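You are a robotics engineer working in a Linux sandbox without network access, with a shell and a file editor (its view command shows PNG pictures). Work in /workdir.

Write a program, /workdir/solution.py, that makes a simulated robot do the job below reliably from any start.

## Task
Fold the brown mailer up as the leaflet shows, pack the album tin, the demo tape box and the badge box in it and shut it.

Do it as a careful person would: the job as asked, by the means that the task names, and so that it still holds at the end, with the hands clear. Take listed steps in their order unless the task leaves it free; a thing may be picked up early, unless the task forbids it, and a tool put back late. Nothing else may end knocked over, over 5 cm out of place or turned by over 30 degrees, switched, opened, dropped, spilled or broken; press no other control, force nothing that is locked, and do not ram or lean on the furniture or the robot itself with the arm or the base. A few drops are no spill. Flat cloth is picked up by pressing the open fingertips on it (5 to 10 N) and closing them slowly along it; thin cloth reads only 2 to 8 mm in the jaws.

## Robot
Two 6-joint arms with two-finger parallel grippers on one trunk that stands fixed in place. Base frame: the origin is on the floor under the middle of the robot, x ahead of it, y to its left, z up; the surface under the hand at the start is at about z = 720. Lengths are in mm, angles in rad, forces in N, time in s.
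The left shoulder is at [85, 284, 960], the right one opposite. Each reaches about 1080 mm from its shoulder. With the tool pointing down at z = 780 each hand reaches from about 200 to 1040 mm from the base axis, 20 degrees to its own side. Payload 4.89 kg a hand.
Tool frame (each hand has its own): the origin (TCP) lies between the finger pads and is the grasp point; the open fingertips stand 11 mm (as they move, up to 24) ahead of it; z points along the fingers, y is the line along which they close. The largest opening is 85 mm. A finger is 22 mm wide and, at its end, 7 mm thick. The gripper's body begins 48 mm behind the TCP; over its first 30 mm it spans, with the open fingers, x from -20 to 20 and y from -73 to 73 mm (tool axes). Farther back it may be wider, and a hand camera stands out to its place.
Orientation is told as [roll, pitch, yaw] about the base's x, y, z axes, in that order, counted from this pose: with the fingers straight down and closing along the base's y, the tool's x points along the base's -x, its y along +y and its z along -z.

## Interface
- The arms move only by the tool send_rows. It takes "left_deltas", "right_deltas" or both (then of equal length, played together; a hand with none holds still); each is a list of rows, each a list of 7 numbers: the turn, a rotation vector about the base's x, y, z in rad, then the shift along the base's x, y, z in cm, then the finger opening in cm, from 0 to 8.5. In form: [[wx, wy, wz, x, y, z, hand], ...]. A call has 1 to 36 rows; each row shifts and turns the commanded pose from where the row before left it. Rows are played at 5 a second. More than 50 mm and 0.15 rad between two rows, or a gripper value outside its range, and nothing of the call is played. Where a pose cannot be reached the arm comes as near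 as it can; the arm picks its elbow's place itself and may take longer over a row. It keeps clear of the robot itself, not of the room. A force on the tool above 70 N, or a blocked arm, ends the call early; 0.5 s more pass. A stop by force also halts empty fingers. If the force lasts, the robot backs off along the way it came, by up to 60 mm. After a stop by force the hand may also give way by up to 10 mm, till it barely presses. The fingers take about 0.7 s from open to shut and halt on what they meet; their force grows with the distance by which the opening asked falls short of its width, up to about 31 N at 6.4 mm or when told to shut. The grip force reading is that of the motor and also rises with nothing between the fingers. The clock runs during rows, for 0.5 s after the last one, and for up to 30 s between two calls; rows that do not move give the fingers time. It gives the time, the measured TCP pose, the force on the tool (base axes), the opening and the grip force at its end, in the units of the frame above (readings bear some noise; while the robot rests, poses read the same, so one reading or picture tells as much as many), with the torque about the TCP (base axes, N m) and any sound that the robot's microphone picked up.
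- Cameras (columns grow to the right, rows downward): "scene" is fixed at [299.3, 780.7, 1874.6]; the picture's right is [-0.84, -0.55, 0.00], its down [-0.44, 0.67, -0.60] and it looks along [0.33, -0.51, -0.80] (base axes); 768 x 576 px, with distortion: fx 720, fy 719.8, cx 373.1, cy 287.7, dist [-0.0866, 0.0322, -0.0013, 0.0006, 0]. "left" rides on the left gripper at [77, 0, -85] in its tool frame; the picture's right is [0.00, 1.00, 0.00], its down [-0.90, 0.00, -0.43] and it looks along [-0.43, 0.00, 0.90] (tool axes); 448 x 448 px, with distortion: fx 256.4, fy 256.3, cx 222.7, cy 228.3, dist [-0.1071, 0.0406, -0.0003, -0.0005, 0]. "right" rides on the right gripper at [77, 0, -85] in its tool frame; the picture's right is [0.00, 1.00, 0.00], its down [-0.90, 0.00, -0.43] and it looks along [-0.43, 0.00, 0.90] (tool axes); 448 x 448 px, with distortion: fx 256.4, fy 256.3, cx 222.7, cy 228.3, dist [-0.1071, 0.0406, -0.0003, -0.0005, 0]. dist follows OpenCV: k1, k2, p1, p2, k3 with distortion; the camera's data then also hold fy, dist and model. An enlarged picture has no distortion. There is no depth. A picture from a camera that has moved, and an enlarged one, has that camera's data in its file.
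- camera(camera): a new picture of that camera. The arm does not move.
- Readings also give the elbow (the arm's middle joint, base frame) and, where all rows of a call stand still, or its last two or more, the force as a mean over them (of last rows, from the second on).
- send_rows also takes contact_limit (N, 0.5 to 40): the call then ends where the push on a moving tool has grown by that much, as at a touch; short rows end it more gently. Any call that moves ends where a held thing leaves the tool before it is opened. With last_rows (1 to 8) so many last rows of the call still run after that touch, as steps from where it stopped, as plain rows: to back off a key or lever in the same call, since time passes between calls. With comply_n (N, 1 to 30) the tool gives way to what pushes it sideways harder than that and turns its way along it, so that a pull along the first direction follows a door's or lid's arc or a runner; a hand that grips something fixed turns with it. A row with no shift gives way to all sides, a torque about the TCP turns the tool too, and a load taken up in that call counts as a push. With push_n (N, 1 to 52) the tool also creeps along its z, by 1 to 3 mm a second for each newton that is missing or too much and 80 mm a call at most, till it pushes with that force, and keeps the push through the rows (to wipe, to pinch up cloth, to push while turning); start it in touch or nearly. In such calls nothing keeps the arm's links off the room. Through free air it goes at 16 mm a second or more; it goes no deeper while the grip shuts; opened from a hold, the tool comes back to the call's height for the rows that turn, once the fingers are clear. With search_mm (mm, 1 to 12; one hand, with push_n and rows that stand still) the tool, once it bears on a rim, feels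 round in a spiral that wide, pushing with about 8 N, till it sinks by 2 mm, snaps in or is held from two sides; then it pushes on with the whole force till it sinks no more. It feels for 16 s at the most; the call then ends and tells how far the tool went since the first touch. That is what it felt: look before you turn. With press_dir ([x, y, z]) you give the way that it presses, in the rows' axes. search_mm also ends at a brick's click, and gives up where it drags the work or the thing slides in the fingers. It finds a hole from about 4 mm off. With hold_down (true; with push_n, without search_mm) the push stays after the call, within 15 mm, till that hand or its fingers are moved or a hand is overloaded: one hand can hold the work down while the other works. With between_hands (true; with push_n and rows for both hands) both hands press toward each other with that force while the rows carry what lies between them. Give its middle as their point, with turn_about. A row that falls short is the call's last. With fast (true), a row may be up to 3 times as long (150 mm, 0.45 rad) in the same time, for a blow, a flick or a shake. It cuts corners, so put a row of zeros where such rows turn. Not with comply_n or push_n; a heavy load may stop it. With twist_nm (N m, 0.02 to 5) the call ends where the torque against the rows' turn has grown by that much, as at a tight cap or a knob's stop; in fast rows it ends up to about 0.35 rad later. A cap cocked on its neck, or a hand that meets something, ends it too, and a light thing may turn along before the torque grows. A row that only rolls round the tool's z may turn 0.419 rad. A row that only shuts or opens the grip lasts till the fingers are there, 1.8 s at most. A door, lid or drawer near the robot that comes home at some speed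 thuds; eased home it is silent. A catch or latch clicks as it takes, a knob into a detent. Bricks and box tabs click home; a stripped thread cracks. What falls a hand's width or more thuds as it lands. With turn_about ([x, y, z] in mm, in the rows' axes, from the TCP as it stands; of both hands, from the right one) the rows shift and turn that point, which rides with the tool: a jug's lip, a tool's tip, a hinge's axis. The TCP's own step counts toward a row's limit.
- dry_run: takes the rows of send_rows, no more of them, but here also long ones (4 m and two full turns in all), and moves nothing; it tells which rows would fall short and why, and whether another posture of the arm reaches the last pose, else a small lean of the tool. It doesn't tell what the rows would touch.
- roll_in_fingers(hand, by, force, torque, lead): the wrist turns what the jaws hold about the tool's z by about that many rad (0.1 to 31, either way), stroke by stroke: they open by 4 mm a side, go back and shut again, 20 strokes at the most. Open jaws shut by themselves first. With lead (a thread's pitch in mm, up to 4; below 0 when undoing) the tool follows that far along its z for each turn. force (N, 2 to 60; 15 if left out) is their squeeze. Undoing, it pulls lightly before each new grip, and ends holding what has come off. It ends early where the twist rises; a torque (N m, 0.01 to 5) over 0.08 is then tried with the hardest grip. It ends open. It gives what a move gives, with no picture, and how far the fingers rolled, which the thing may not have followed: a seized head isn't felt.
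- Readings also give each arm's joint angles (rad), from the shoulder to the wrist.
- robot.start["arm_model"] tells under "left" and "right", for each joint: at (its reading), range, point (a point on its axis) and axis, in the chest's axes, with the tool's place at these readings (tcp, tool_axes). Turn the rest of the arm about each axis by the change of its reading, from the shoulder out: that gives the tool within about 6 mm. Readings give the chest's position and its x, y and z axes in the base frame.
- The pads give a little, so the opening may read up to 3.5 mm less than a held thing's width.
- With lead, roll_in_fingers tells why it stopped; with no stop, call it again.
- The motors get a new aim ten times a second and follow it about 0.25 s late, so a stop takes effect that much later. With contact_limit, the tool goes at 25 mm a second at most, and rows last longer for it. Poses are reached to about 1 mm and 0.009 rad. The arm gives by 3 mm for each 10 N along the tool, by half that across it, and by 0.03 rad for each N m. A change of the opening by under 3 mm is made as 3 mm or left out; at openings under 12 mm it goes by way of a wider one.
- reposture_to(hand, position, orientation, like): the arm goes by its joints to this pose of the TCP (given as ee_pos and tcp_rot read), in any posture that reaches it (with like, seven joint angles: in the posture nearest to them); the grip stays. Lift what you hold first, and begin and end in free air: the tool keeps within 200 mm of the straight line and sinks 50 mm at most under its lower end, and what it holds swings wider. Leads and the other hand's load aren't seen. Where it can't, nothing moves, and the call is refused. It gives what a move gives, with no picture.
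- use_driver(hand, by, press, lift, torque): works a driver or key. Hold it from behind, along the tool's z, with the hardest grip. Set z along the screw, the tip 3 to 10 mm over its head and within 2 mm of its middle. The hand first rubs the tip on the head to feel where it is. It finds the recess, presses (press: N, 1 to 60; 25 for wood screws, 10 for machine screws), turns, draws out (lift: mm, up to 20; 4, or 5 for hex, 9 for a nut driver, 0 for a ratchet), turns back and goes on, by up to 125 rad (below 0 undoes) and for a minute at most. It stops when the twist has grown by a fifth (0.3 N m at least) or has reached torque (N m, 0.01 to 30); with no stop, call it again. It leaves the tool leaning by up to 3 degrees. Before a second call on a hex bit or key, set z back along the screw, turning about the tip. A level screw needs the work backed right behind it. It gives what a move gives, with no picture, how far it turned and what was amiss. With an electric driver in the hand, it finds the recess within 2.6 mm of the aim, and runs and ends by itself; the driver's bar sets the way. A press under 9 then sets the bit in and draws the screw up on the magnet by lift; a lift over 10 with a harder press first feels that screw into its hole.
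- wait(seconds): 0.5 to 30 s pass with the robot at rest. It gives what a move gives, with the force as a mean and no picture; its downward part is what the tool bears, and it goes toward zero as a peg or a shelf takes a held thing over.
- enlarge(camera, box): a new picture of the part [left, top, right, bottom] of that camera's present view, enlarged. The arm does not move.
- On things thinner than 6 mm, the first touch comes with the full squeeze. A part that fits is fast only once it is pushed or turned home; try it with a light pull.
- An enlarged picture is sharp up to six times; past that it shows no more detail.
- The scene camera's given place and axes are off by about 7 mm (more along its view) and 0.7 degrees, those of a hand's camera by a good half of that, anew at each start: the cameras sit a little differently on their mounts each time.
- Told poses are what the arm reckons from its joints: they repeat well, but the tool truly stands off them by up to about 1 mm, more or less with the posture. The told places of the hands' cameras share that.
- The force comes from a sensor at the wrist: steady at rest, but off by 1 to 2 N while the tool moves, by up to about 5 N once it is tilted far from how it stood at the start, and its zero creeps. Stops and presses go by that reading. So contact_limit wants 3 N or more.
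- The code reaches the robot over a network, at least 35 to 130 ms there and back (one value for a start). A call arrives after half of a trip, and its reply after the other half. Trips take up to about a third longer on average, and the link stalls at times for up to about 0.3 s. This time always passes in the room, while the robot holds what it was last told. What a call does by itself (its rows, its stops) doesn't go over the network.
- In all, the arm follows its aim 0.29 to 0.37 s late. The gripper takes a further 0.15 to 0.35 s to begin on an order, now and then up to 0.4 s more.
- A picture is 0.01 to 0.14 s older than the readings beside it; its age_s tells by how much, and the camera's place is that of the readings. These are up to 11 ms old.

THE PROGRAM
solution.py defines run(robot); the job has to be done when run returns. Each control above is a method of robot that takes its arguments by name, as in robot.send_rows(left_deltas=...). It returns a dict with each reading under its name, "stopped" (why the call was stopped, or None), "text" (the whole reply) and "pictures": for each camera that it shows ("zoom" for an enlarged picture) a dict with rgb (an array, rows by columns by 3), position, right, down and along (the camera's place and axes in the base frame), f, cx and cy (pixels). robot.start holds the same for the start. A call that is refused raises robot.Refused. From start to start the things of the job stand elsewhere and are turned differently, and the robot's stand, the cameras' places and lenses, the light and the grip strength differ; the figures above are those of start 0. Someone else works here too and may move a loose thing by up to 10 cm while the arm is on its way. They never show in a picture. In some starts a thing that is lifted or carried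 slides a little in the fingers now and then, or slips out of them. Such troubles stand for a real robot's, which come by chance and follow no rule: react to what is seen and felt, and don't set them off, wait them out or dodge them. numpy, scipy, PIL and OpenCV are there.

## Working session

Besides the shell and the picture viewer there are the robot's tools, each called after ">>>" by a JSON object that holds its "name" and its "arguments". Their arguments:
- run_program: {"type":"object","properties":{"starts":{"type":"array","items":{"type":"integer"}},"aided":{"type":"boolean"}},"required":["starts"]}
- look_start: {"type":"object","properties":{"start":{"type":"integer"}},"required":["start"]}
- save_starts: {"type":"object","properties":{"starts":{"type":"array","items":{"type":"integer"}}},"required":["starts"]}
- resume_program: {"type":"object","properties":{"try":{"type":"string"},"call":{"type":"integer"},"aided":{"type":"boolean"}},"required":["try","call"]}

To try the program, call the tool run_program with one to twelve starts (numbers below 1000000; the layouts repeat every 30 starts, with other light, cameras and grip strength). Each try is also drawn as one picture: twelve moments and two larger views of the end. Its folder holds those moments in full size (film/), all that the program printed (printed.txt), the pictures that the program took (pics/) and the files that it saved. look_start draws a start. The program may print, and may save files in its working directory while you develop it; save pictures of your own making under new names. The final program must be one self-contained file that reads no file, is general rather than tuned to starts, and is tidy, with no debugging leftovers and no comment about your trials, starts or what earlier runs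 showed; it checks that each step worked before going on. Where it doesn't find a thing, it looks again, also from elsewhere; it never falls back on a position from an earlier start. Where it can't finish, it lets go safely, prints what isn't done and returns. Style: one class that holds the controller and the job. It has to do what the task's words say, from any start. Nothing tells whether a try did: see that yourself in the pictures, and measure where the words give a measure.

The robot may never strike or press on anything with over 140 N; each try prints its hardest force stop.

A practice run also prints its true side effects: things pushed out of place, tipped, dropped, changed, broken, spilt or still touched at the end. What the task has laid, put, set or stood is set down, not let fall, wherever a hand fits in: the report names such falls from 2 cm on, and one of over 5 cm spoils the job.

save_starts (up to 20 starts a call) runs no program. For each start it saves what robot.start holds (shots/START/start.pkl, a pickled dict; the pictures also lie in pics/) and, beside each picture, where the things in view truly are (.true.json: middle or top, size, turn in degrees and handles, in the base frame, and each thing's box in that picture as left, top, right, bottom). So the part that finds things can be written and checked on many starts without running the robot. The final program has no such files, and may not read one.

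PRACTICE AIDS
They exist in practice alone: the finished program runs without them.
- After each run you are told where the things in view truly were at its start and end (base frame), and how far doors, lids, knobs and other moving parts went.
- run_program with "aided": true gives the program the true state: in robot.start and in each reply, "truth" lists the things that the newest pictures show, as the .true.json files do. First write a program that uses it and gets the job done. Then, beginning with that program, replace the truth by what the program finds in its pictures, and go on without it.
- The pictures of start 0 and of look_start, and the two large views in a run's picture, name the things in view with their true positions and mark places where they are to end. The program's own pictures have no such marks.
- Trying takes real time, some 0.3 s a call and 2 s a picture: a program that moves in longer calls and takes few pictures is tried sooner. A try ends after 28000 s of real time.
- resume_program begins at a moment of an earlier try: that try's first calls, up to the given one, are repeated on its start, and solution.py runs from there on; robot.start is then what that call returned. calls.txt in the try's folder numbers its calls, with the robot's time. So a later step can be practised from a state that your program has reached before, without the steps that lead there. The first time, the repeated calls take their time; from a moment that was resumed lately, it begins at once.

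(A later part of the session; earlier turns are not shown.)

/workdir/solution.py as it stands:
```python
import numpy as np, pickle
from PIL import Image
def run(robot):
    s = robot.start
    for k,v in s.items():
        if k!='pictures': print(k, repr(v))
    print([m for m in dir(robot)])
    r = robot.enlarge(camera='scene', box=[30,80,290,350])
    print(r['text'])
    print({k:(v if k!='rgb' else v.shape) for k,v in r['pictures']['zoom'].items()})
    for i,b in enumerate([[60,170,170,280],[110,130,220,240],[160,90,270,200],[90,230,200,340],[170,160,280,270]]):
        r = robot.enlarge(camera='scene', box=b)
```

View /workdir/runs/002_start0/pics/001_zoom.png

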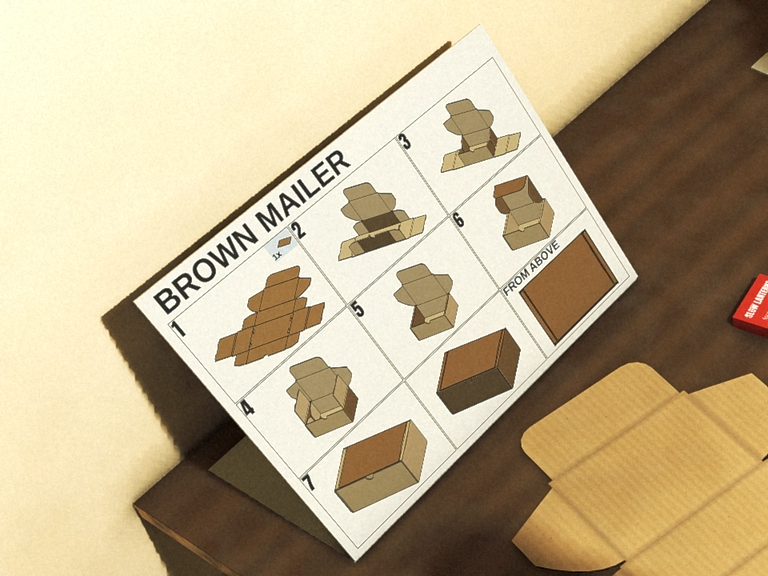

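```bash
cd /workdir; mkdir -p tmp; python3 - <<'EOF'
from PIL import Image
import pickle
for k in range(2):
    W=Image.new('RGB',(4*480,3*360))
    for i in range(10):
        s=pickle.load(open(f'shots/{k*10+i}/start.pkl','rb'))
        W.paste(Image.fromarray(s['pictures']['scene']['rgb']).resize((480,360),Image.LANCZOS),((i%4)*480,(i//4)*360))
    W.save(f'tmp/ov{k}.png')
import json
for i in range(20):
    d={}
    for c in ['scene','left','right']:
        for t in json.load(open(f'shots/{i}/pics/000_{c}.true.json'))['things']: d[t['name']]=t
    s=pickle.load(open(f'shots/{i}/start.pkl','rb'))
    print(i, [ (n,d[n]['centre'],d[n]['size'],d[n]['yaw']) for n in ['brown mailer','album tin','demo tape box','badge box'] if n in d], s['left_ee_pos'], s['right_ee_pos'], s['pictures']['scene']['position'])
    print('    ', [n for n in d if not n.startswith('brown') and n not in ['album tin','demo tape box','badge box']])
EOF
```

```text
0 [('brown mailer', [718.0, 236.0, 721.0], [186.0, 123.0, 3.0], -103.0), ('album tin', [639.0, -85.0, 728.0], [89.0, 53.0, 16.0], 43.0), ('demo tape box', [808.0, -11.0, 728.0], [75.0, 56.0, 16.0], -162.0), ('badge box', [939.0, -36.0, 728.0], [66.0, 46.0, 16.0], -79.0)] [521.7, 368.7, 987.8] [655.8, -144.3, 990.7] [ 299.3  780.7 1874.6]
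     ['red-dot key', 'black-dot key', 'purple-dot key']
1 [('brown mailer', [702.0, 146.0, 721.0], [186.0, 123.0, 3.0], -74.0), ('album tin', [628.0, -320.0, 728.0], [89.0, 53.0, 16.0], 76.0), ('demo tape box', [833.0, -222.0, 728.0], [75.0, 56.0, 16.0], 51.0), ('badge box', [653.0, -194.0, 728.0], [66.0, 46.0, 16.0], 57.0)] [519.7, 211.2, 982.1] [656.1, -341.1, 990.9] [ 662.   759.9 1437.8]
     ['red-dot key', 'black-dot key', 'purple-dot key', 'sharp key', 'yellow-dot key']
2 [('brown mailer', [718.0, 122.0, 721.0], [186.0, 123.0, 3.0], -77.0), ('album tin', [668.0, -172.0, 728.0], [89.0, 53.0, 16.0], 34.0), ('demo tape box', [915.0, -23.0, 728.0], [75.0, 56.0, 16.0], 175.0), ('badge box', [886.0, -139.0, 728.0], [66.0, 46.0, 16.0], 17.0)] [529.5, 182.7, 1045.6] [528.6, -187.1, 1040.3] [ 260.2  607.8 1407.2]
     ['red-dot key', 'black-dot key', 'sharp key']
3 [('brown mailer', [693.0, 250.0, 721.0], [186.0, 123.0, 3.0], -86.0), ('album tin', [687.0, -98.0, 728.0], [89.0, 53.0, 16.0], 117.0), ('demo tape box', [878.0, -47.0, 728.0], [75.0, 56.0, 16.0], -122.0), ('badge box', [793.0, -59.0, 728.0], [66.0, 46.0, 16.0], -85.0)] [542.6, 326.1, 1017.6] [634.5, -148.1, 991.8] [ 128.  1315.6 1887.3]
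     ['red-dot key', 'black-dot key', 'purple-dot key', 'sharp key']
4 [('brown mailer', [765.0, 160.0, 721.0], [186.0, 123.0, 3.0], -5.0), ('album tin', [691.0, -99.0, 728.0], [89.0, 53.0, 16.0], 98.0), ('demo tape box', [591.0, -99.0, 728.0], [75.0, 56.0, 16.0], 79.0), ('badge box', [718.0, -232.0, 728.0], [66.0, 46.0, 16.0], -16.0)] [664.7, 360.0, 971.9] [718.6, -326.3, 997.0] [   4.1 1288.9 1730.4]
     ['red-dot key', 'black-dot key', 'purple-dot key', 'yellow-dot key', 'sharp key']
5 [('brown mailer', [655.0, 257.0, 721.0], [186.0, 123.0, 3.0], -76.0), ('album tin', [661.0, -116.0, 728.0], [89.0, 53.0, 16.0], -106.0), ('demo tape box', [912.0, -58.0, 728.0], [75.0, 56.0, 16.0], 14.0), ('badge box', [881.0, 108.0, 728.0], [66.0, 46.0, 16.0], 65.0)] [639.8, 461.2, 1022.1] [588.9, -92.5, 969.4] [ 548.4  872.5 1429.7]
     ['red-dot key', 'black-dot key']
6 [('brown mailer', [713.0, 245.0, 721.0], [186.0, 123.0, 3.0], -69.0), ('album tin', [710.0, -147.0, 728.0], [89.0, 53.0, 16.0], 95.0), ('demo tape box', [806.0, -167.0, 728.0], [75.0, 56.0, 16.0], 41.0), ('badge box', [918.0, 10.0, 728.0], [66.0, 46.0, 16.0], 178.0)] [564.2, 313.4, 1035.6] [537.5, -160.7, 1048.6] [ 610.8  782.8 1462.6]
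     ['red-dot key', 'black-dot key']
7 [('brown mailer', [710.0, 274.0, 721.0], [186.0, 123.0, 3.0], -140.0), ('album tin', [654.0, -95.0, 728.0], [89.0, 53.0, 16.0], 14.0), ('demo tape box', [962.0, -28.0, 728.0], [75.0, 56.0, 16.0], -23.0), ('badge box', [862.0, -130.0, 728.0], [66.0, 46.0, 16.0], 20.0)] [639.1, 372.3, 955.0] [655.9, -245.6, 1007.6] [ 655.7  639.1 1608.6]
     ['red-dot key', 'black-dot key']
8 [('brown mailer', [710.0, 242.0, 721.0], [186.0, 123.0, 3.0], -106.0), ('album tin', [749.0, -30.0, 728.0], [89.0, 53.0, 16.0], -119.0), ('demo tape box', [858.0, -44.0, 728.0], [75.0, 56.0, 16.0], -73.0), ('badge box', [797.0, -165.0, 728.0], [66.0, 46.0, 16.0], -12.0)] [693.1, 390.4, 962.7] [637.0, -188.1, 996.2] [ 193.7 1037.3 1468.3]
     ['red-dot key', 'black-dot key', 'sharp key']
9 [('brown mailer', [730.0, 238.0, 721.0], [186.0, 123.0, 3.0], -70.0), ('album tin', [683.0, -76.0, 728.0], [89.0, 53.0, 16.0], -163.0), ('demo tape box', [841.0, -129.0, 728.0], [75.0, 56.0, 16.0], -11.0), ('badge box', [620.0, -199.0, 728.0], [66.0, 46.0, 16.0], -103.0)] [561.9, 269.1, 990.2] [519.1, -212.1, 1056.3] [ 627.5 -521.9 1557.9]
     ['red-dot key', 'black-dot key']
10 [('brown mailer', [708.0, 174.0, 721.0], [186.0, 123.0, 3.0], -68.0), ('album tin', [595.0, -204.0, 728.0], [89.0, 53.0, 16.0], -19.0), ('demo tape box', [703.0, -158.0, 728.0], [75.0, 56.0, 16.0], -100.0), ('badge box', [796.0, -238.0, 728.0], [66.0, 46.0, 16.0], -170.0)] [651.6, 316.3, 1054.0] [579.7, -329.6, 1006.8] [ -32.6  982.6 2106.2]
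     ['red-dot key', 'black-dot key', 'sharp key', 'purple-dot key', 'yellow-dot key']
11 [('brown mailer', [720.0, 276.0, 721.0], [186.0, 123.0, 3.0], -112.0), ('album tin', [677.0, -106.0, 728.0], [89.0, 53.0, 16.0], 36.0), ('demo tape box', [970.0, -9.0, 728.0], [75.0, 56.0, 16.0], 39.0), ('badge box', [779.0, -105.0, 728.0], [66.0, 46.0, 16.0], 111.0)] [641.8, 433.2, 975.6] [534.6, -168.2, 999.5] [ 432.  1097.4 1668.9]
     ['red-dot key', 'black-dot key', 'sharp key']
12 [('brown mailer', [737.0, 179.0, 721.0], [186.0, 123.0, 3.0], -60.0), ('album tin', [608.0, -70.0, 728.0], [89.0, 53.0, 16.0], 91.0), ('demo tape box', [728.0, -101.0, 728.0], [75.0, 56.0, 16.0], -46.0), ('badge box', [950.0, 49.0, 728.0], [66.0, 46.0, 16.0], 26.0)] [664.4, 409.2, 979.3] [537.6, -158.2, 995.3] [  53.7  990.9 1617.9]
     ['red-dot key', 'black-dot key', 'sharp key']
13 [('brown mailer', [719.0, 216.0, 721.0], [186.0, 123.0, 3.0], -92.0), ('album tin', [687.0, -126.0, 728.0], [89.0, 53.0, 16.0], 71.0), ('demo tape box', [845.0, -101.0, 728.0], [75.0, 56.0, 16.0], -6.0), ('badge box', [880.0, -11.0, 728.0], [66.0, 46.0, 16.0], -176.0)] [517.9, 213.7, 1038.6] [540.5, -147.6, 1001.9] [ 411.9  882.  1817.6]
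     ['red-dot key', 'black-dot key', 'sharp key']
14 [('brown mailer', [727.0, 172.0, 721.0], [186.0, 123.0, 3.0], -71.0), ('album tin', [767.0, -156.0, 728.0], [89.0, 53.0, 16.0], -115.0), ('demo tape box', [934.0, 30.0, 728.0], [75.0, 56.0, 16.0], -111.0), ('badge box', [900.0, -136.0, 728.0], [66.0, 46.0, 16.0], 129.0)] [659.8, 249.8, 966.2] [603.3, -196.2, 1028.5] [ 745.   712.  1499.5]
     ['red-dot key']
15 [('brown mailer', [698.0, 200.0, 721.0], [186.0, 123.0, 3.0], -98.0), ('album tin', [899.0, -115.0, 728.0], [89.0, 53.0, 16.0], 175.0), ('demo tape box', [1016.0, 41.0, 728.0], [75.0, 56.0, 16.0], -158.0), ('badge box', [777.0, -70.0, 728.0], [66.0, 46.0, 16.0], -174.0)] [634.4, 348.5, 977.8] [537.7, -157.5, 1050.6] [ 597.4 -366.1 1565.9]
     ['red-dot key']
16 [('brown mailer', [683.0, 150.0, 721.0], [186.0, 123.0, 3.0], -63.0), ('album tin', [614.0, -204.0, 728.0], [89.0, 53.0, 16.0], 155.0), ('demo tape box', [796.0, -197.0, 728.0], [75.0, 56.0, 16.0], -67.0), ('badge box', [961.0, -6.0, 728.0], [66.0, 46.0, 16.0], 151.0)] [659.3, 267.0, 984.6] [539.0, -277.5, 973.7] [ 235.7 -513.6 1947.6]
     ['red-dot key', 'black-dot key', 'sharp key']
17 [('brown mailer', [718.0, 253.0, 721.0], [186.0, 123.0, 3.0], -72.0), ('album tin', [647.0, 5.0, 728.0], [89.0, 53.0, 16.0], 86.0), ('demo tape box', [901.0, -11.0, 728.0], [75.0, 56.0, 16.0], -98.0), ('badge box', [654.0, -141.0, 728.0], [66.0, 46.0, 16.0], 158.0)] [590.7, 332.7, 1039.5] [543.1, -137.1, 1042.8] [ 261.6 1513.1 1737.9]
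     ['red-dot key', 'black-dot key']
18 [('brown mailer', [707.0, 262.0, 721.0], [186.0, 123.0, 3.0], -74.0), ('album tin', [778.0, -88.0, 728.0], [89.0, 53.0, 16.0], 127.0), ('demo tape box', [991.0, 32.0, 728.0], [75.0, 56.0, 16.0], 142.0), ('badge box', [662.0, -81.0, 728.0], [66.0, 46.0, 16.0], -93.0)] [625.3, 398.0, 1037.1] [531.0, -179.8, 1054.1] [ 635.4 -390.7 1577.4]
     ['red-dot key', 'black-dot key']
19 [('brown mailer', [706.0, 230.0, 721.0], [186.0, 123.0, 3.0], -76.0), ('album tin', [702.0, -83.0, 728.0], [89.0, 53.0, 16.0], -109.0), ('demo tape box', [840.0, -161.0, 728.0], [75.0, 56.0, 16.0], 126.0), ('badge box', [937.0, 50.0, 728.0], [66.0, 46.0, 16.0], 64.0)] [674.6, 442.6, 1009.6] [542.5, -139.8, 996.6] [ 657.9 -406.2 1600.4]
     ['red-dot key', 'black-dot key']
```

View /workdir/tmp/ov0.png

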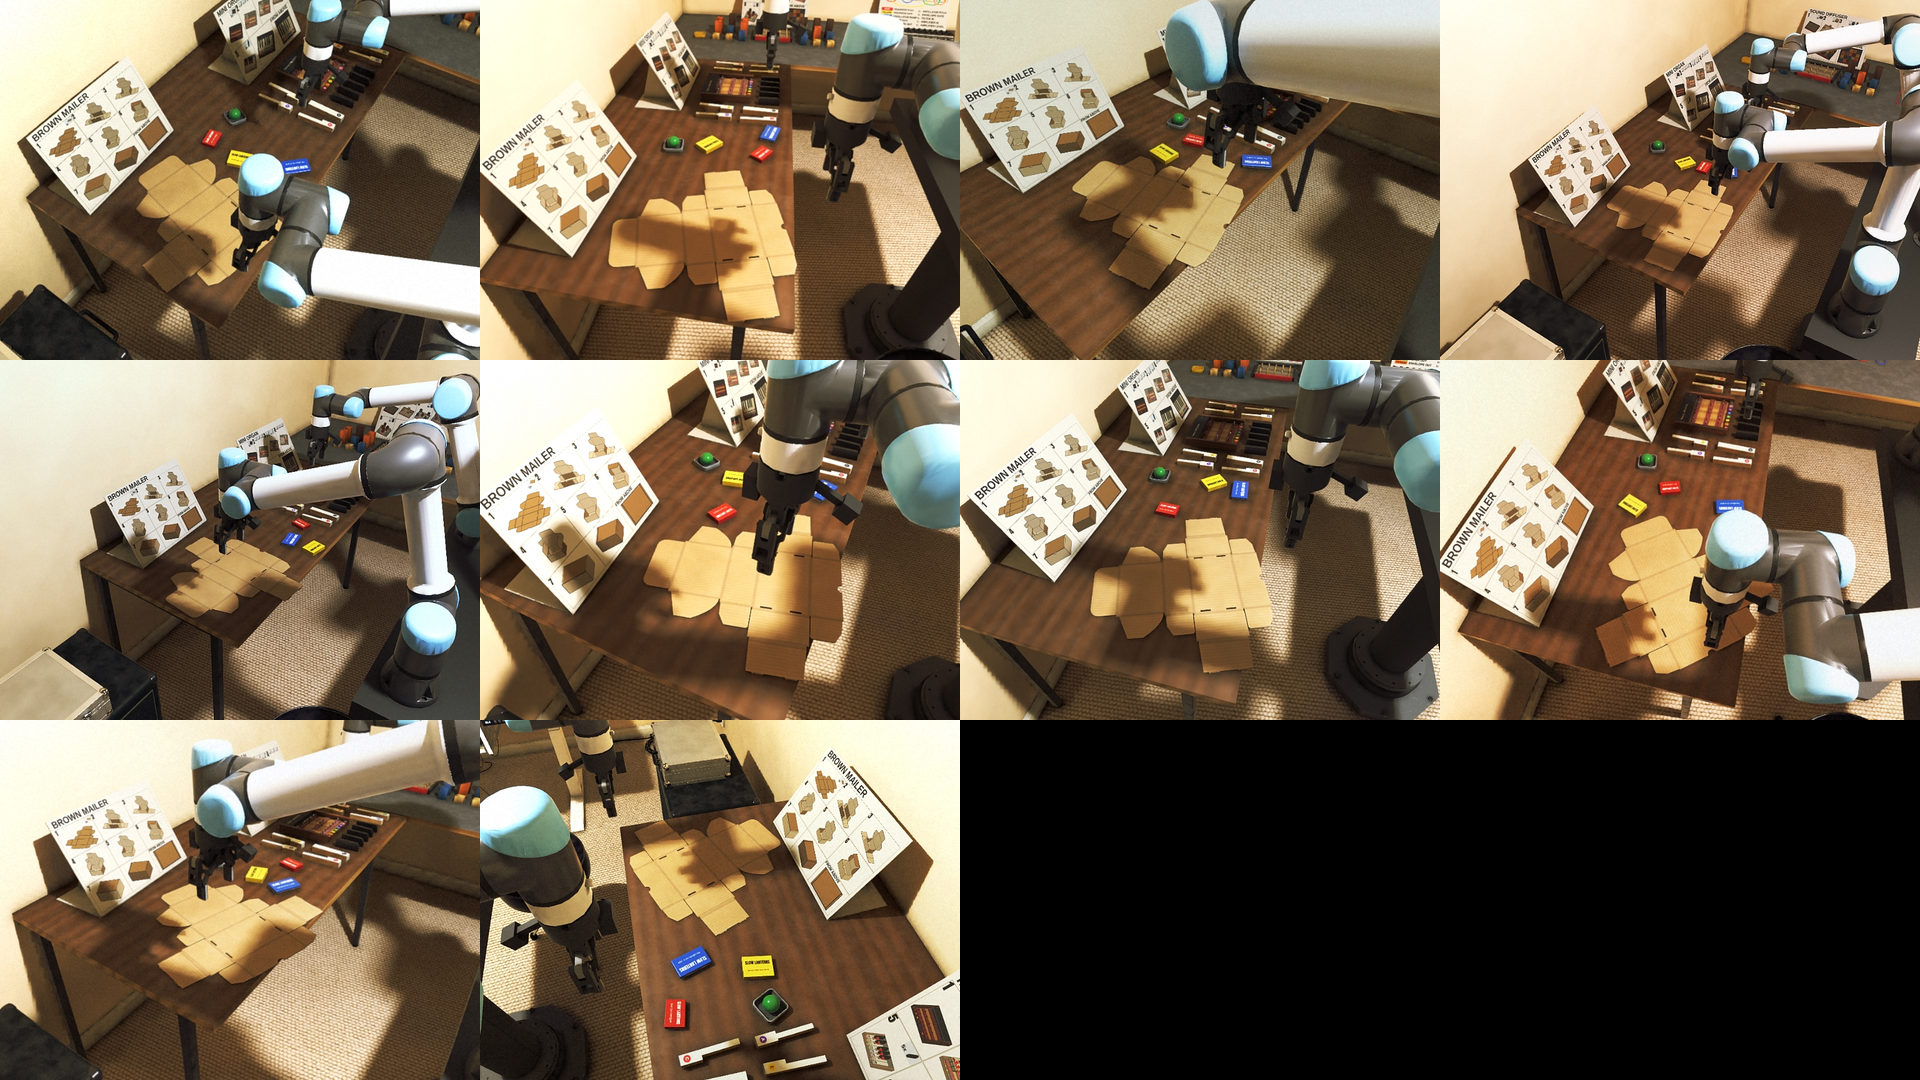

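View /workdir/tmp/ov1.png

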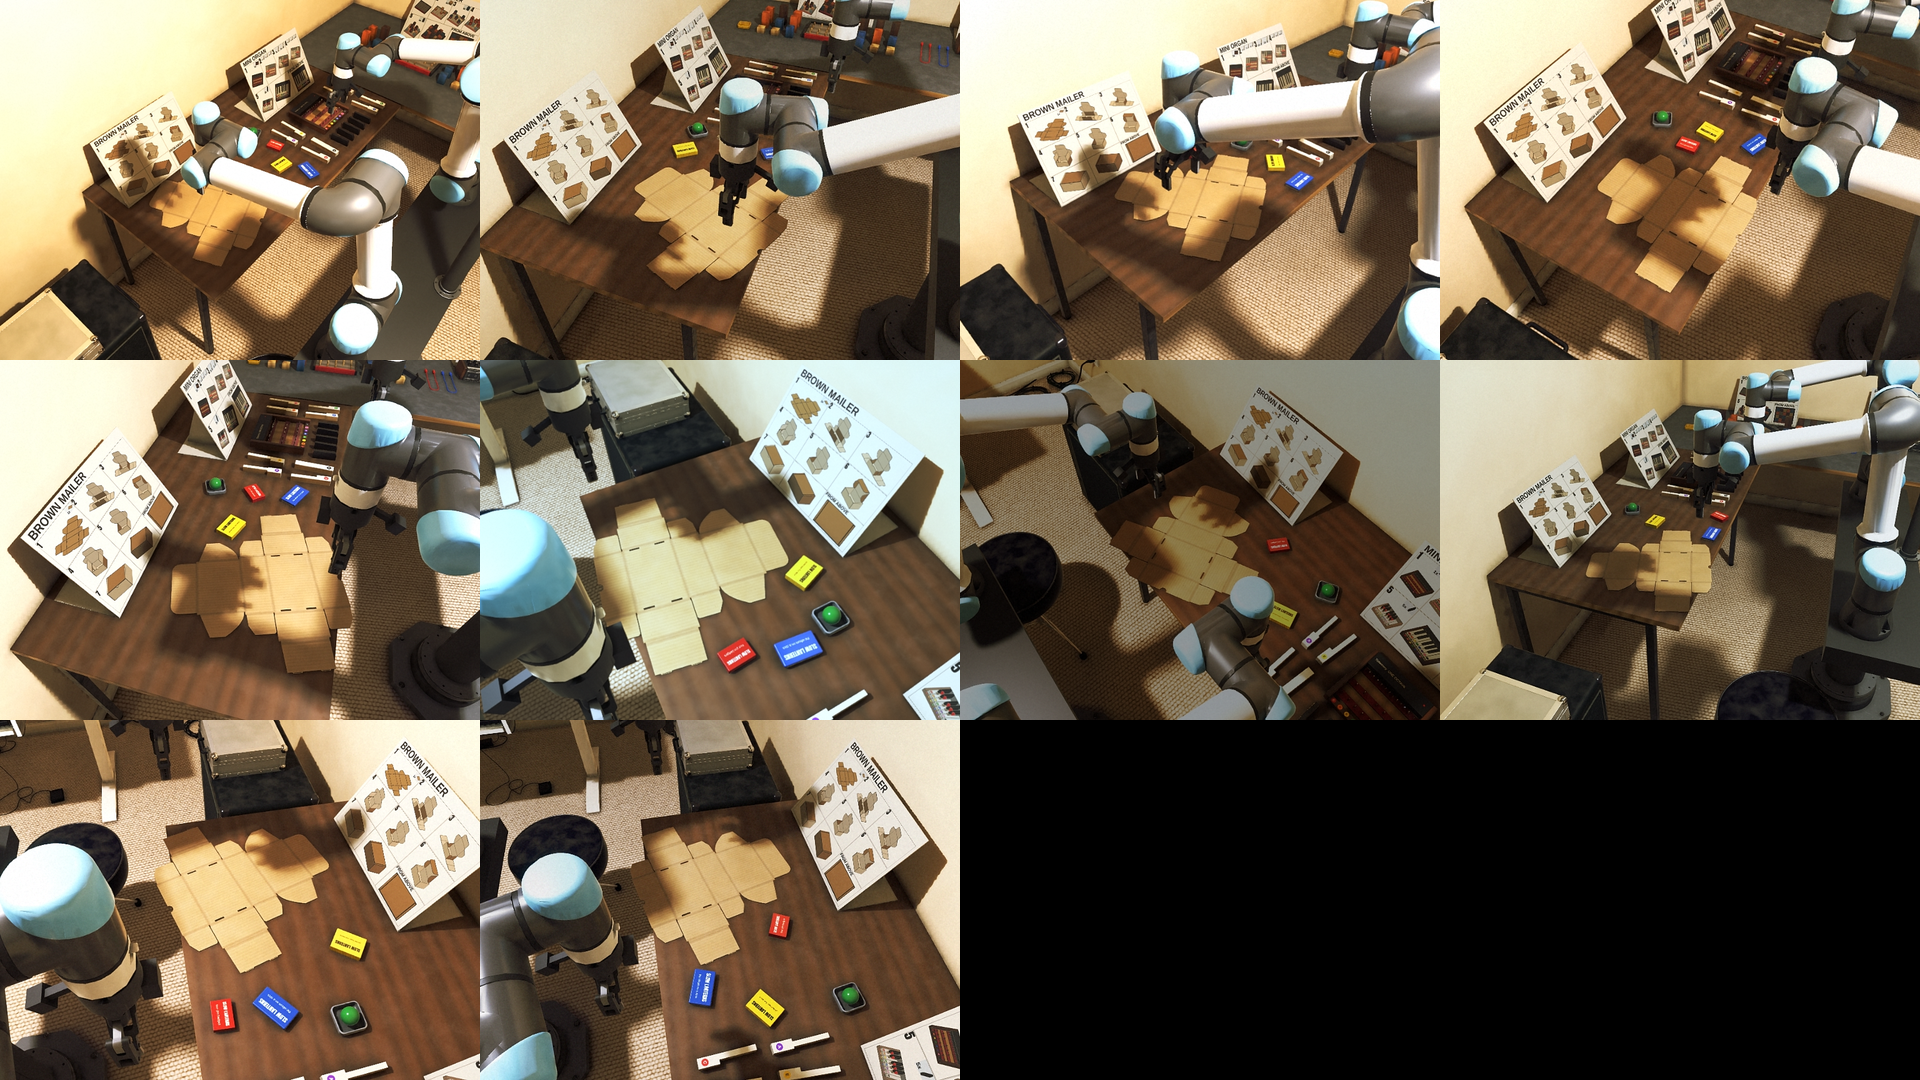

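```bash
cd /workdir; cat > util.py <<'EOF'
import numpy as np, json, cv2
from PIL import Image
def load(path):
    c=json.load(open(path.replace('.png','.json')))
    c={k:(np.array(v) if isinstance(v,list) else v) for k,v in c.items()}
    c['rgb']=np.array(Image.open(path).convert('RGB'))
    return c
def K(c): return np.array([[c['f'],0,c['cx']],[0,c.get('fy',c['f']),c['cy']],[0,0,1.]])
def D(c): return np.array(c.get('dist',[0,0,0,0,0]),float)
def Rm(c): return np.array([c['right'],c['down'],c['along']],float)
def back(c,uv,z=720):
    uv=np.array(uv,float).reshape(-1,1,2)
    n=cv2.undistortPoints(uv,K(c),D(c)).reshape(-1,2)
    d=np.c_[n,np.ones(len(n))]@Rm(c)
    p=np.array(c['position'],float)
    return p+d*((z-p[2])/d[:,2])[:,None]
def proj(c,P):
    q=(np.array(P,float).reshape(-1,3)-np.array(c['position']))@Rm(c).T
    x,y=q[:,0]/q[:,2],q[:,1]/q[:,2]
    k1,k2,p1,p2,k3=D(c)
    r2=x*x+y*y; g=1+k1*r2+k2*r2*r2+k3*r2**3
    xd=x*g+2*p1*x*y+p2*(r2+2*x*x); yd=y*g+p1*(r2+2*y*y)+2*p2*x*y
    return np.c_[c['f']*xd+c['cx'],c.get('fy',c['f'])*yd+c['cy']]
def ortho(c,o,ex,ey,xr,yr,res=1.0,z=None):
    xs=np.arange(xr[0],xr[1],res); ys=np.arange(yr[1],yr[0],-res)
    X,Y=np.meshgrid(xs,ys)
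    P=np.array(o,float)+X[...,None]*np.array(ex)+Y[...,None]*np.array(ey)
    uv=proj(c,P.reshape(-1,3)).reshape(X.shape+(2,)).astype(np.float32)
    return cv2.remap(c['rgb'],uv[...,0],uv[...,1],cv2.INTER_CUBIC)
EOF
python3 - <<'EOF'
from util import *
c=load('start0/pics/000_scene.png')
print(back(c,[[145,343],[278,212],[45,318],[350,523],[648,90]]))
import pickle
from PIL import Image
W=Image.new('RGB',(5*400,4*450))
for i in range(20):
    s=pickle.load(open(f'shots/{i}/start.pkl','rb'))
    c=s['pictures']['scene']
    im=ortho(c,[0,0,720],[0,-1,0],[1,0,0],(-700,500),(300,1400),3.0)
    W.paste(Image.fromarray(im),((i%5)*400,(i//5)*370))
W.crop((0,0,2000,1480)).save('tmp/top.png')
EOF
```

```text
[[1073.07048045  400.71926546  720.        ]
 [1069.27816206  -10.95822956  720.        ]
 [1283.08096575  469.96541339  720.        ]
 [ 547.96365237  470.88288076  720.        ]
 [ 537.82715896 -881.88975815  720.        ]]
```

View /workdir/tmp/top.png

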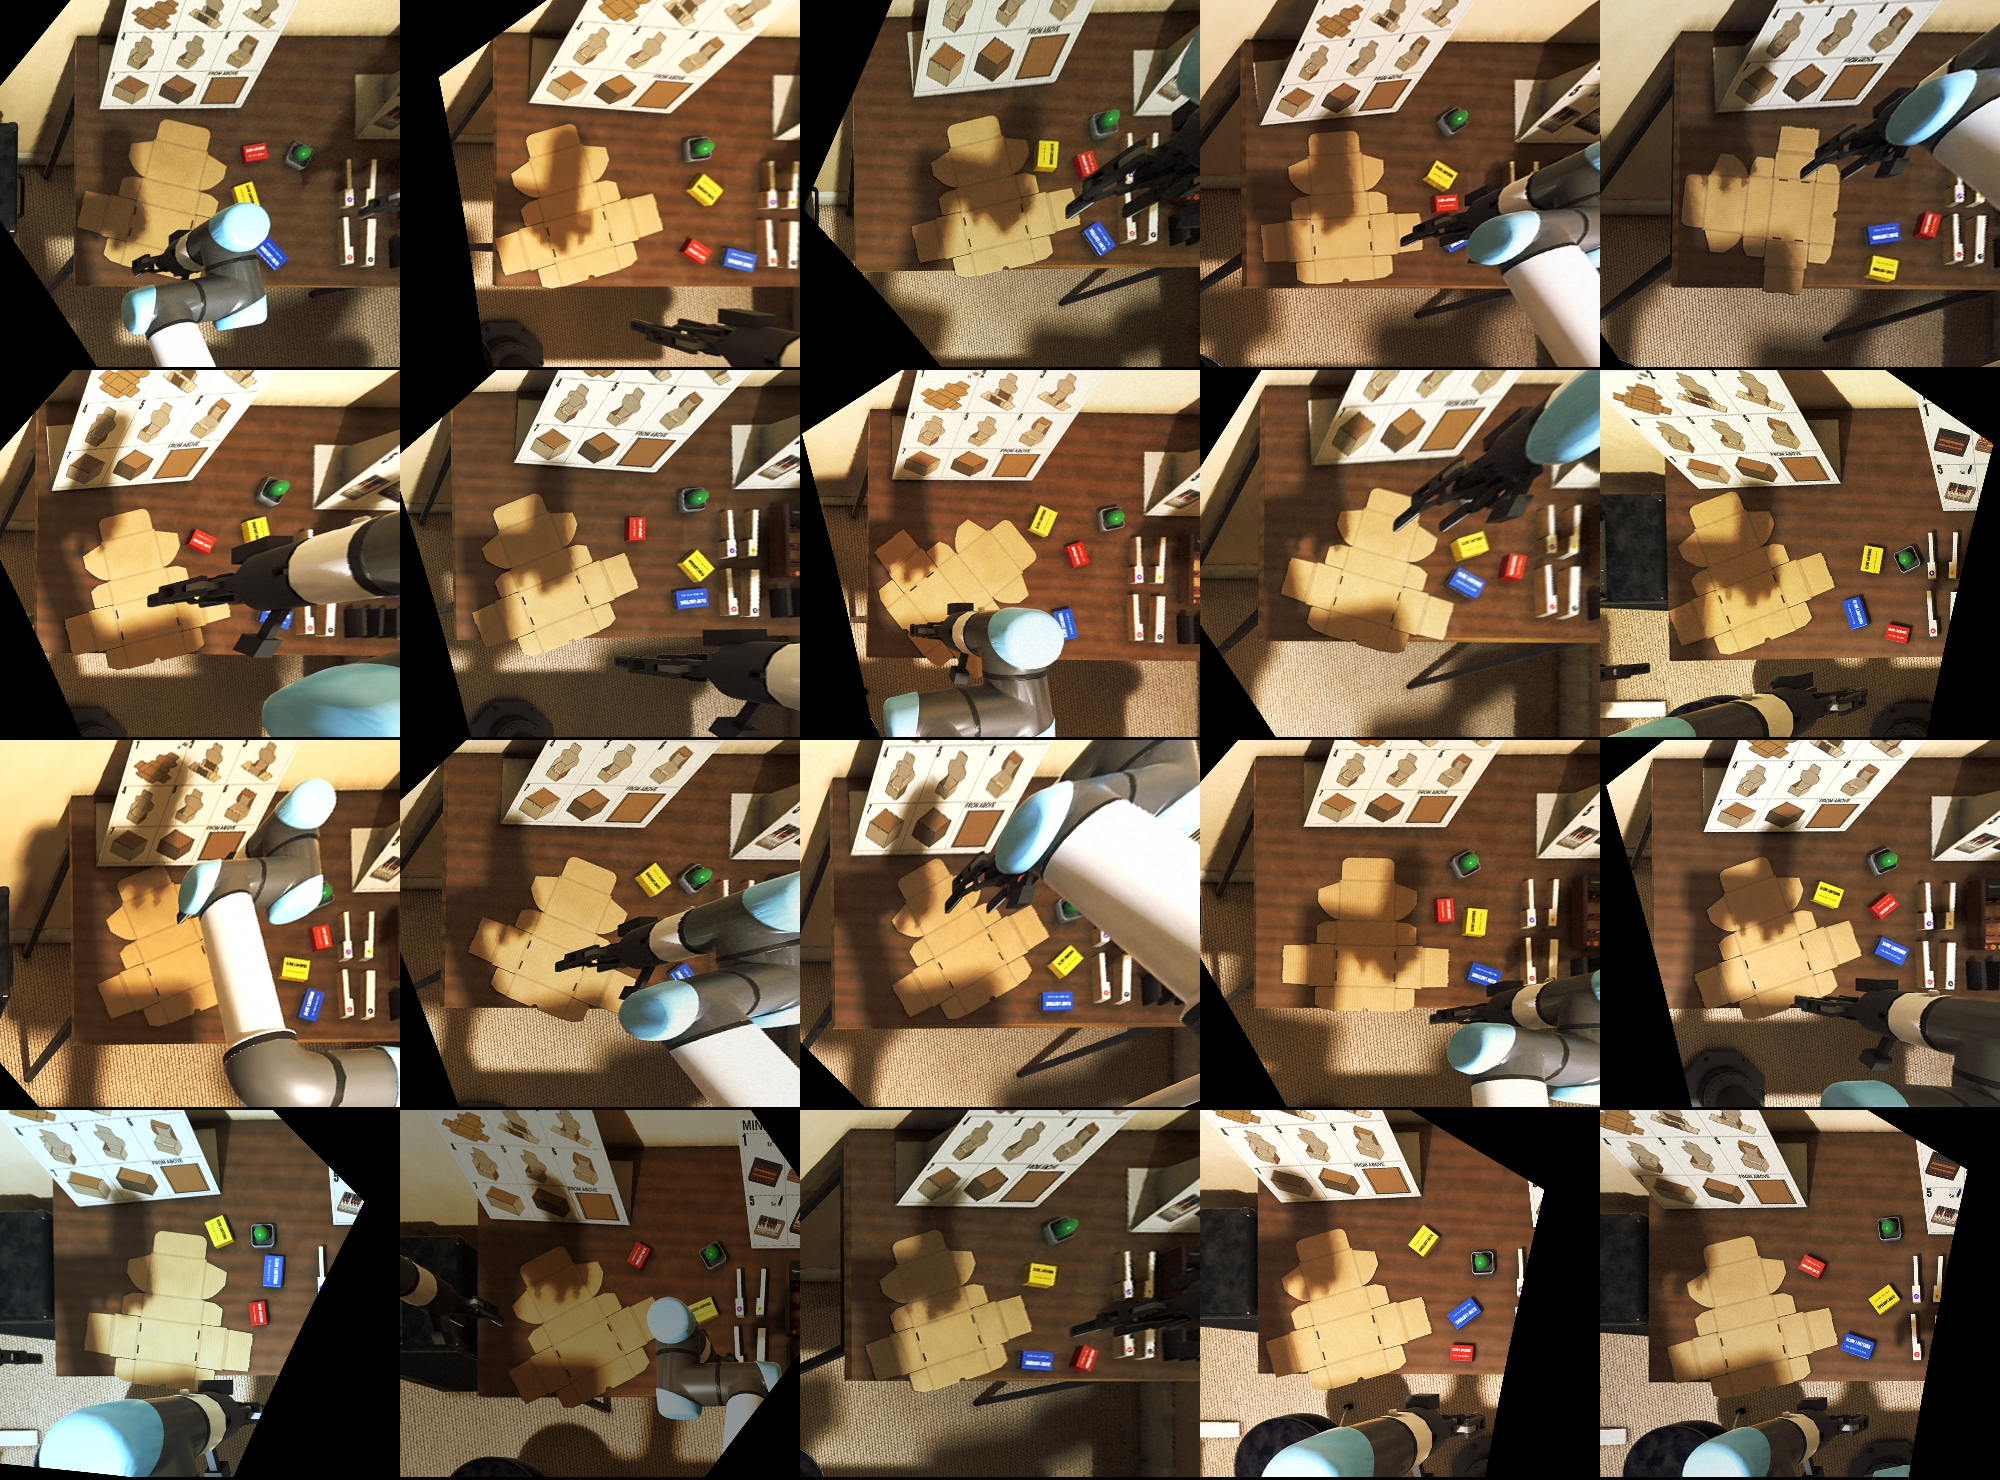

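```bash
cd /workdir; cat > base.py <<'EOF'
import numpy as np, cv2
from scipy.spatial.transform import Rotation as Rot
R0 = np.diag([-1., 1., -1.])
def unit(v):
    v = np.asarray(v, float); return v / np.linalg.norm(v)
def frame(z, y):
    z = unit(z); y = np.asarray(y, float); y = unit(y - z * (y @ z)); return np.c_[np.cross(y, z), y, z]
def rot(axis, deg):
    return Rot.from_rotvec(unit(axis) * np.radians(deg)).as_matrix()
class Base:
    def __init__(s, robot):
        s.robot = robot; s.r = robot.start
        s.p = {}; s.R = {}; s.g = {}; s.truth = {}
        for h in ('left', 'right'):
            s.p[h], s.R[h] = s.meas(h); s.g[h] = min(85., s.r[h + '_width'])
        s.note(s.r)
    def note(s, r):
        for t in r.get('truth', None) or []: s.truth[t['name']] = t
        if 'left_ee_pos' in r: s.r = r
        return r
    def meas(s, h):
        return np.array(s.r[h + '_ee_pos']), Rot.from_euler('xyz', s.r[h + '_tcp_rot']).as_matrix() @ R0
    def rows(s, tr, **kw):
        n = max(len(v) for v in tr.values())
        for a in range(0, n, 36):
            args = {}
            for h, v in tr.items():
                out = []
                for i in range(a, min(n, a + 36)):
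                    p, R, g = v[min(i, len(v) - 1)]
                    out.append([*Rot.from_matrix(R @ s.R[h].T).as_rotvec(), *((p - s.p[h]) / 10), g / 10])
                    s.p[h], s.R[h], s.g[h] = np.array(p, float), R, g
                args[h + '_deltas'] = [[float(x) for x in o] for o in out]
            r = s.note(s.robot.send_rows(**args, **kw))
            if r['stopped']:
                print('STOP', r['stopped'])
                for h in tr: s.p[h], s.R[h] = s.meas(h)
                break
        return r
    def seg(s, a, b, v=40., w=0.13, n=None):
        rv = Rot.from_matrix(b[1] @ a[1].T).as_rotvec()
        if n is None: n = max(1, int(np.ceil(max(np.linalg.norm(b[0] - a[0]) / v, np.linalg.norm(rv) / w))))
        return [(a[0] + (b[0] - a[0]) * k / n, Rot.from_rotvec(rv * k / n).as_matrix() @ a[1], a[2] + (b[2]-a[2])*k/n) for k in range(1, n + 1)]
    def path(s, h, wps, v=40., w=0.13):
        cur = (s.p[h], s.R[h], s.g[h]); out = []
        for p, R, g in wps:
            nx = (cur[0] if p is None else np.array(p, float), cur[1] if R is None else R, cur[2] if g is None else g)
            out += s.seg(cur, nx, v, w); cur = nx
        return out
    def go(s, h, p=None, R=None, g=None, v=40., w=0.13, **kw):
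        return s.rows({h: s.path(h, [(p, R, g)], v, w)}, **kw)
EOF
cat > exp.py <<'EOF'
def run(robot):
    b = Base(robot)
    r=b.go('left', [760, 230, 1000], R0)
    print(r['text'], r['pictures'].keys())
    robot.enlarge(camera='left', box=[60,60,390,390])
    R = frame([0.95,0,-0.3],[0,1,0])
    r=b.go('left', [900, 200, 900], R)
    print(r['text'])
    r=b.go('left', [880, 200, 1000], frame([0.55,0,-0.83],[0,1,0]))
    print(r['text'])
    robot.enlarge(camera='left', box=[60,60,390,390])
    print(robot.dry_run(left_deltas=[[0,0,0,50,0,0,8]]))
EOF
cat base.py exp.py > solution.py
```

```text
(no output)
```

>>> {"name": "run_program", "arguments": {"starts": [0], "aided": true}}

```text
start 0: the program ran to its end; ended at 7 s after 6 calls; force stops 0; side effects: none; picture: runs/003_start0/film.png
truly, at the start (base frame, mm): brown mailer middle [718.0, 236.0, 721.0], turned -103.0 degrees; album tin middle [639.0, -85.0, 728.0], turned 43.0 degrees; brown mailer inside top [721.0, 235.0, 723.0], turned -103.0 degrees; demo tape box middle [808.0, -11.0, 728.0], turned -162.0 degrees; badge box middle [939.0, -36.0, 728.0], turned -79.0 degrees; brown mailer left front ear middle [651.0, 373.0, 721.0], turned to -0.0 degrees (shut 90.0, open 0.0); red-dot key middle [678.0, -305.0, 730.0], turned -87.0 degrees; brown mailer front wall middle [623.0, 259.0, 721.0], turned to 0.0 degrees (shut 90.0, open 0.0); brown mailer right inner wall middle [669.0, 33.0, 721.0], turned to 0.0 degrees (shut 90.0, open 0.0); black-dot key middle [673.0, -370.0, 730.0], turned -92.0 degrees; brown mailer right wall top middle [678.0, 71.0, 721.0], turned to 0.0 degrees (shut 90.0, open 0.0); brown mailer left outer wall middle [748.0, 362.0, 721.0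], turned to 0.0 degrees (shut 90.0, open 0.0); purple-dot key middle [848.0, -305.0, 730.0], turned -88.0 degrees; brown mailer right front ear middle [596.0, 144.0, 721.0], turned to -0.0 degrees (shut 90.0, open 0.0); brown mailer left wall top middle [757.0, 401.0, 721.0], turned to 0.0 degrees (shut 90.0, open 0.0); brown mailer left inner wall middle [766.0, 439.0, 721.0], turned to 0.0 degrees (shut 90.0, open 0.0)
truly, at the end (base frame, mm): brown mailer middle [718.0, 236.0, 721.0], turned -103.0 degrees; album tin middle [639.0, -85.0, 728.0], turned 43.0 degrees; brown mailer inside top [721.0, 235.0, 723.0], turned -103.0 degrees; demo tape box middle [808.0, -11.0, 728.0], turned -162.0 degrees; badge box middle [939.0, -36.0, 728.0], turned -79.0 degrees; brown mailer lid middle [907.0, 191.0, 721.0], turned to -0.0 degrees (shut 90.0, open 0.0); brown mailer back wall middle [813.0, 213.0, 721.0], turned to -0.0 degrees (shut 90.0, open 0.0); brown mailer left lid wing middle [932.0, 297.0, 721.0], turned to 0.0 degrees (shut 90.0, open 0.0); brown mailer right lid wing middle [881.0, 84.0, 721.0], turned to 0.0 degrees (shut 90.0, open 0.0); brown mailer tuck flap middle [997.0, 169.0, 721.0], turned to -0.0 degrees (shut 90.0, open 0.0); red-dot key middle [678.0, -305.0, 730.0], turned -87.0 degrees; brown mailer left back ear middle [839.0, 328.0, 721.0], turned to 0.0 degrees (shut 90.0, open 0.0); brown mailer right back ear middle [784.0, 99.0, 721.0], turned to 0.0 degrees (shut 90.0, open 0.0); brown mailer right inner wall middle [669.0, 33.0, 721.0], turned to 0.0 degrees (shut 90.0, open 0.0); black-dot key middle [673.0, -370.0, 730.0], turned -92.0 degrees; brown mailer right wall top middle [678.0, 71.0, 721.0], turned to 0.0 degrees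 (shut 90.0, open 0.0)
truly, parts that move: brown mailer left front ear turns from 90 (shut) to 0 (open) degrees: -0 at the start, -0 to -0 on the way, -0 at the end; brown mailer front wall turns from 90 (shut) to 0 (open) degrees: 0 at the start, 0 to 0 on the way, 0 at the end; brown mailer right inner wall turns from 90 (shut) to 0 (open) degrees: 0 at the start, 0 to 0 on the way, 0 at the end; brown mailer right wall top turns from 90 (shut) to 0 (open) degrees: 0 at the start, 0 to 0 on the way, 0 at the end; brown mailer left outer wall turns from 90 (shut) to 0 (open) degrees: 0 at the start, 0 to 0 on the way, 0 at the end; brown mailer right front ear turns from 90 (shut) to 0 (open) degrees: -0 at the start, -0 to -0 on the way, -0 at the end; brown mailer left wall top turns from 90 (shut) to 0 (open) degrees: 0 at the start, 0 to 0 on the way, 0 at the end; brown mailer left inner wall turns from 90 (shut) to 0 (open) degrees: 0 at the start, 0 to 0 on the way, 0 at the end
 -103.0}, {'name': 'demo tape box', 'centre': [808.0, -11.0, 728.0], 'size': [75.0, 56.0, 16.0], 'yaw': -162.0, 'tilt': 0, 'foot_top_z': [720.0, 736.0]}, {'name': 'badge box', 'centre': [939.0, -36.0, 728.0], 'size': [66.0, 46.0, 16.0], 'yaw': -79.0, 'tilt': 0, 'foot_top_z': [720.0, 736.0]}, {'name': 'brown mailer lid', 'centre': [907.0, 191.0, 721.0], 'moves': 'turns', 'axis': [-0.23, -0.97, 0.0], 'pivot': [848.0, 205.0, 721.0], 'now': -0.0, 'shut_open': [90.0, 0.0]}, {'name': 'brown mailer back wall', 'centre': [813.0, 213.0, 721.0], 'moves': 'turns', 'axis': [-0.23, -0.97, 0.0], 'pivot': [777.0, 222.0, 721.0], 'now': -0.0, 'shut_open': [90.0, 0.0]}, {'name': 'brown mailer left lid wing', 'centre': [932.0, 297.0, 721.0], 'handles': [[950.0, 322.0, 721.0]], 'moves': 'turns', 'axis':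 [0.97, -0.23, 0.0], 'pivot': [924.0, 271.0, 721.0], 'now': 0.0, 'shut_open': [90.0, 0.0]}, {'name': 'brown mailer right lid wing', 'centre': [881.0, 84.0, 721.0], 'handles': [[886.0, 54.0, 721.0]], 'moves': 'turns', 'axis': [-0.97, 0.23, 0.0], 'pivot': [886.0, 111.0, 721.0], 'now': 0.0, 'shut_open': [90.0, 0.0]}, {'name': 'brown mailer tuck flap', 'centre': [997.0, 169.0, 721.0], 'handles': [[1021.0, 164.0, 721.0]], 'moves': 'turns', 'axis': [-0.23, -0.97, 0.0], 'pivot': [965.0, 177.0, 721.0], 'now': -0.0, 'shut_open': [90.0, 0.0]}, {'name': 'red-dot key', 'centre': [678.0, -305.0, 730.0], 'size': [22.0, 135.0, 21.0], 'yaw': -87.0, 'tilt': 0, 'foot_top_z': [720.0, 741.0]}, {'name': 'brown mailer left back ear', 'centre': [839.0, 328.0, 721.0], 'handles': [[840.0, 350.0, 721.0]], 'moves': 'turns', 'axis': [0.97, -0.23, 0.0], 'pivot': [834.0, 301.0, 721.0], 'now': 0.0, 'shut_open': [90.0, 0.0]}, {'name': 'brown mailer right back ear', 'centre': [784.0, 99.0, 721.0], 'handles': [[775.0, 79.0, 721.0]], 'moves': 'turns', 'axis': [-0.97, 0.23, 0.0], 'pivot': [793.0, 126.0, 721.0], 'now': 0.0, 'shut_open': [90.0, 0.0]}, {'name': 'brown mailer right inner wall', 'centre': [669.0, 33.0, 721.0], 'handles': [[662.0, 5.0, 721.0]], 'moves': 'turns', 'axis': [-0.97, 0.23, 0.0], 'pivot': [677.0, 68.0, 721.0], 'now': 0.0, 'shut_open': [90.0, 0.0]}, {'name': 'black-dot key', 'centre': [673.0, -370.0, 730.0], 'size': [23.0, 135.0, 21.0], 'yaw': -92.0, 'tilt': 0, 'foot_top_z': [720.0, 741.0]}, {'name': 'brown mailer right wall top', 'centre': [678.0, 71.0, 721.0], 'moves': 'turns', 'axis': [-0.97, 0.23, 0.0], 'pivot': [679.0, 74.0, 721.0], 'now': 0.0, 'shut_open': [90.0, 0.0]}], 'pictures': {}}
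```

```bash
cd /workdir; ls runs/003_start0/pics; cut -c1-700 runs/003_start0/printed.txt | grep -v "^right_\|^chest"; cat runs/003_start0/calls.txt
```

```text
000_left.json
000_left.png
000_right.json
000_right.png
000_scene.json
000_scene.png
002_zoom.json
002_zoom.png
006_zoom.json
006_zoom.png
t: 2.2
left_ee_pos: [759.7, 229.4, 999.5]
left_tcp_rot: [0.002, 0.002, -0.002]
left_wrist_force: [-0.4, 0.0, -0.3]
left_moment: [-0.01, -0.06, 0.01]
left_width: 85.3
left_finger_force: 0.0
left_joint angles: [0.08, 0.569, 0.0, 1.199, 1.765, 1.573, 0.079]
left_elbow: [288.0, 395.0, 1318.1]
left joints allow a turn about the tool's z of: [3.142, -2.967]
t: 5.0
left_ee_pos: [899.2, 199.8, 900.3]
left_tcp_rot: [0.004, -1.258, -0.003]
left_wrist_force: [-1.1, 2.1, 2.1]
left_moment: [-0.12, 0.22, -0.29]
left_width: 85.3
left_finger_force: 0.0
left_joint angles: [0.138, 1.007, 0.0, 1.466, 3.728, 1.703, 0.042]
left_elbow: [414.8, 362.9, 1187.1]
left joints allow a turn about the tool's z of: [2.967, -2.967]
t: 6.9
left_ee_pos: [879.7, 200.4, 999.9]
left_tcp_rot: [-0.002, -0.585, 0.004]
left_wrist_force: [-0.6, 0.8, 0.7]
left_moment: [-0.11, 0.0, -0.08]
left_width: 85.3
left_finger_force: 0.0
left_joint angles: [0.122, 0.661, 0.0, 1.297, 2.539, 1.639, 0.105]
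left_elbow: [318.0, 381.1, 1295.1]
left joints allow a turn about the tool's z of: [3.142, -2.967]
{'stopped': None, 'text': 'left hand would fall short: row 1 (row 1: joint 3 at its end (1 is at the shoulder); short by 325.0 mm and 0.0 rad; no clear posture reaches the last pose from here)', 'left hand would fall short': 'row 1 (row 1: joint 3 at its end (1 is at the shoulder); short by 325.0 mm and 0.0 rad; no clear posture reaches the last pose from here)', 'truth': [{'name': 'brown mailer', 'centre': [718.0, 236.0, 721.0], 'size': [186.0, 123.0, 3.0], 'yaw': -103.0, 'tilt': 0, 'foot_top_z': [720.0, 723.0]}, {'name': 'album tin', 'centre': [639.0, -85.0, 728.0], 'size': [89.0, 53.0, 16.0], 'yaw': 43.0, 'tilt': 0, 'foot_top_z': [720.0, 736.0]}, {'name': 'brown mailer inside', 'top': [72
1 2.2 s send_rows
2 2.2 s enlarge
3 5.0 s send_rows
4 6.9 s send_rows
5 7.0 s enlarge
6 7.1 s dry_run
```

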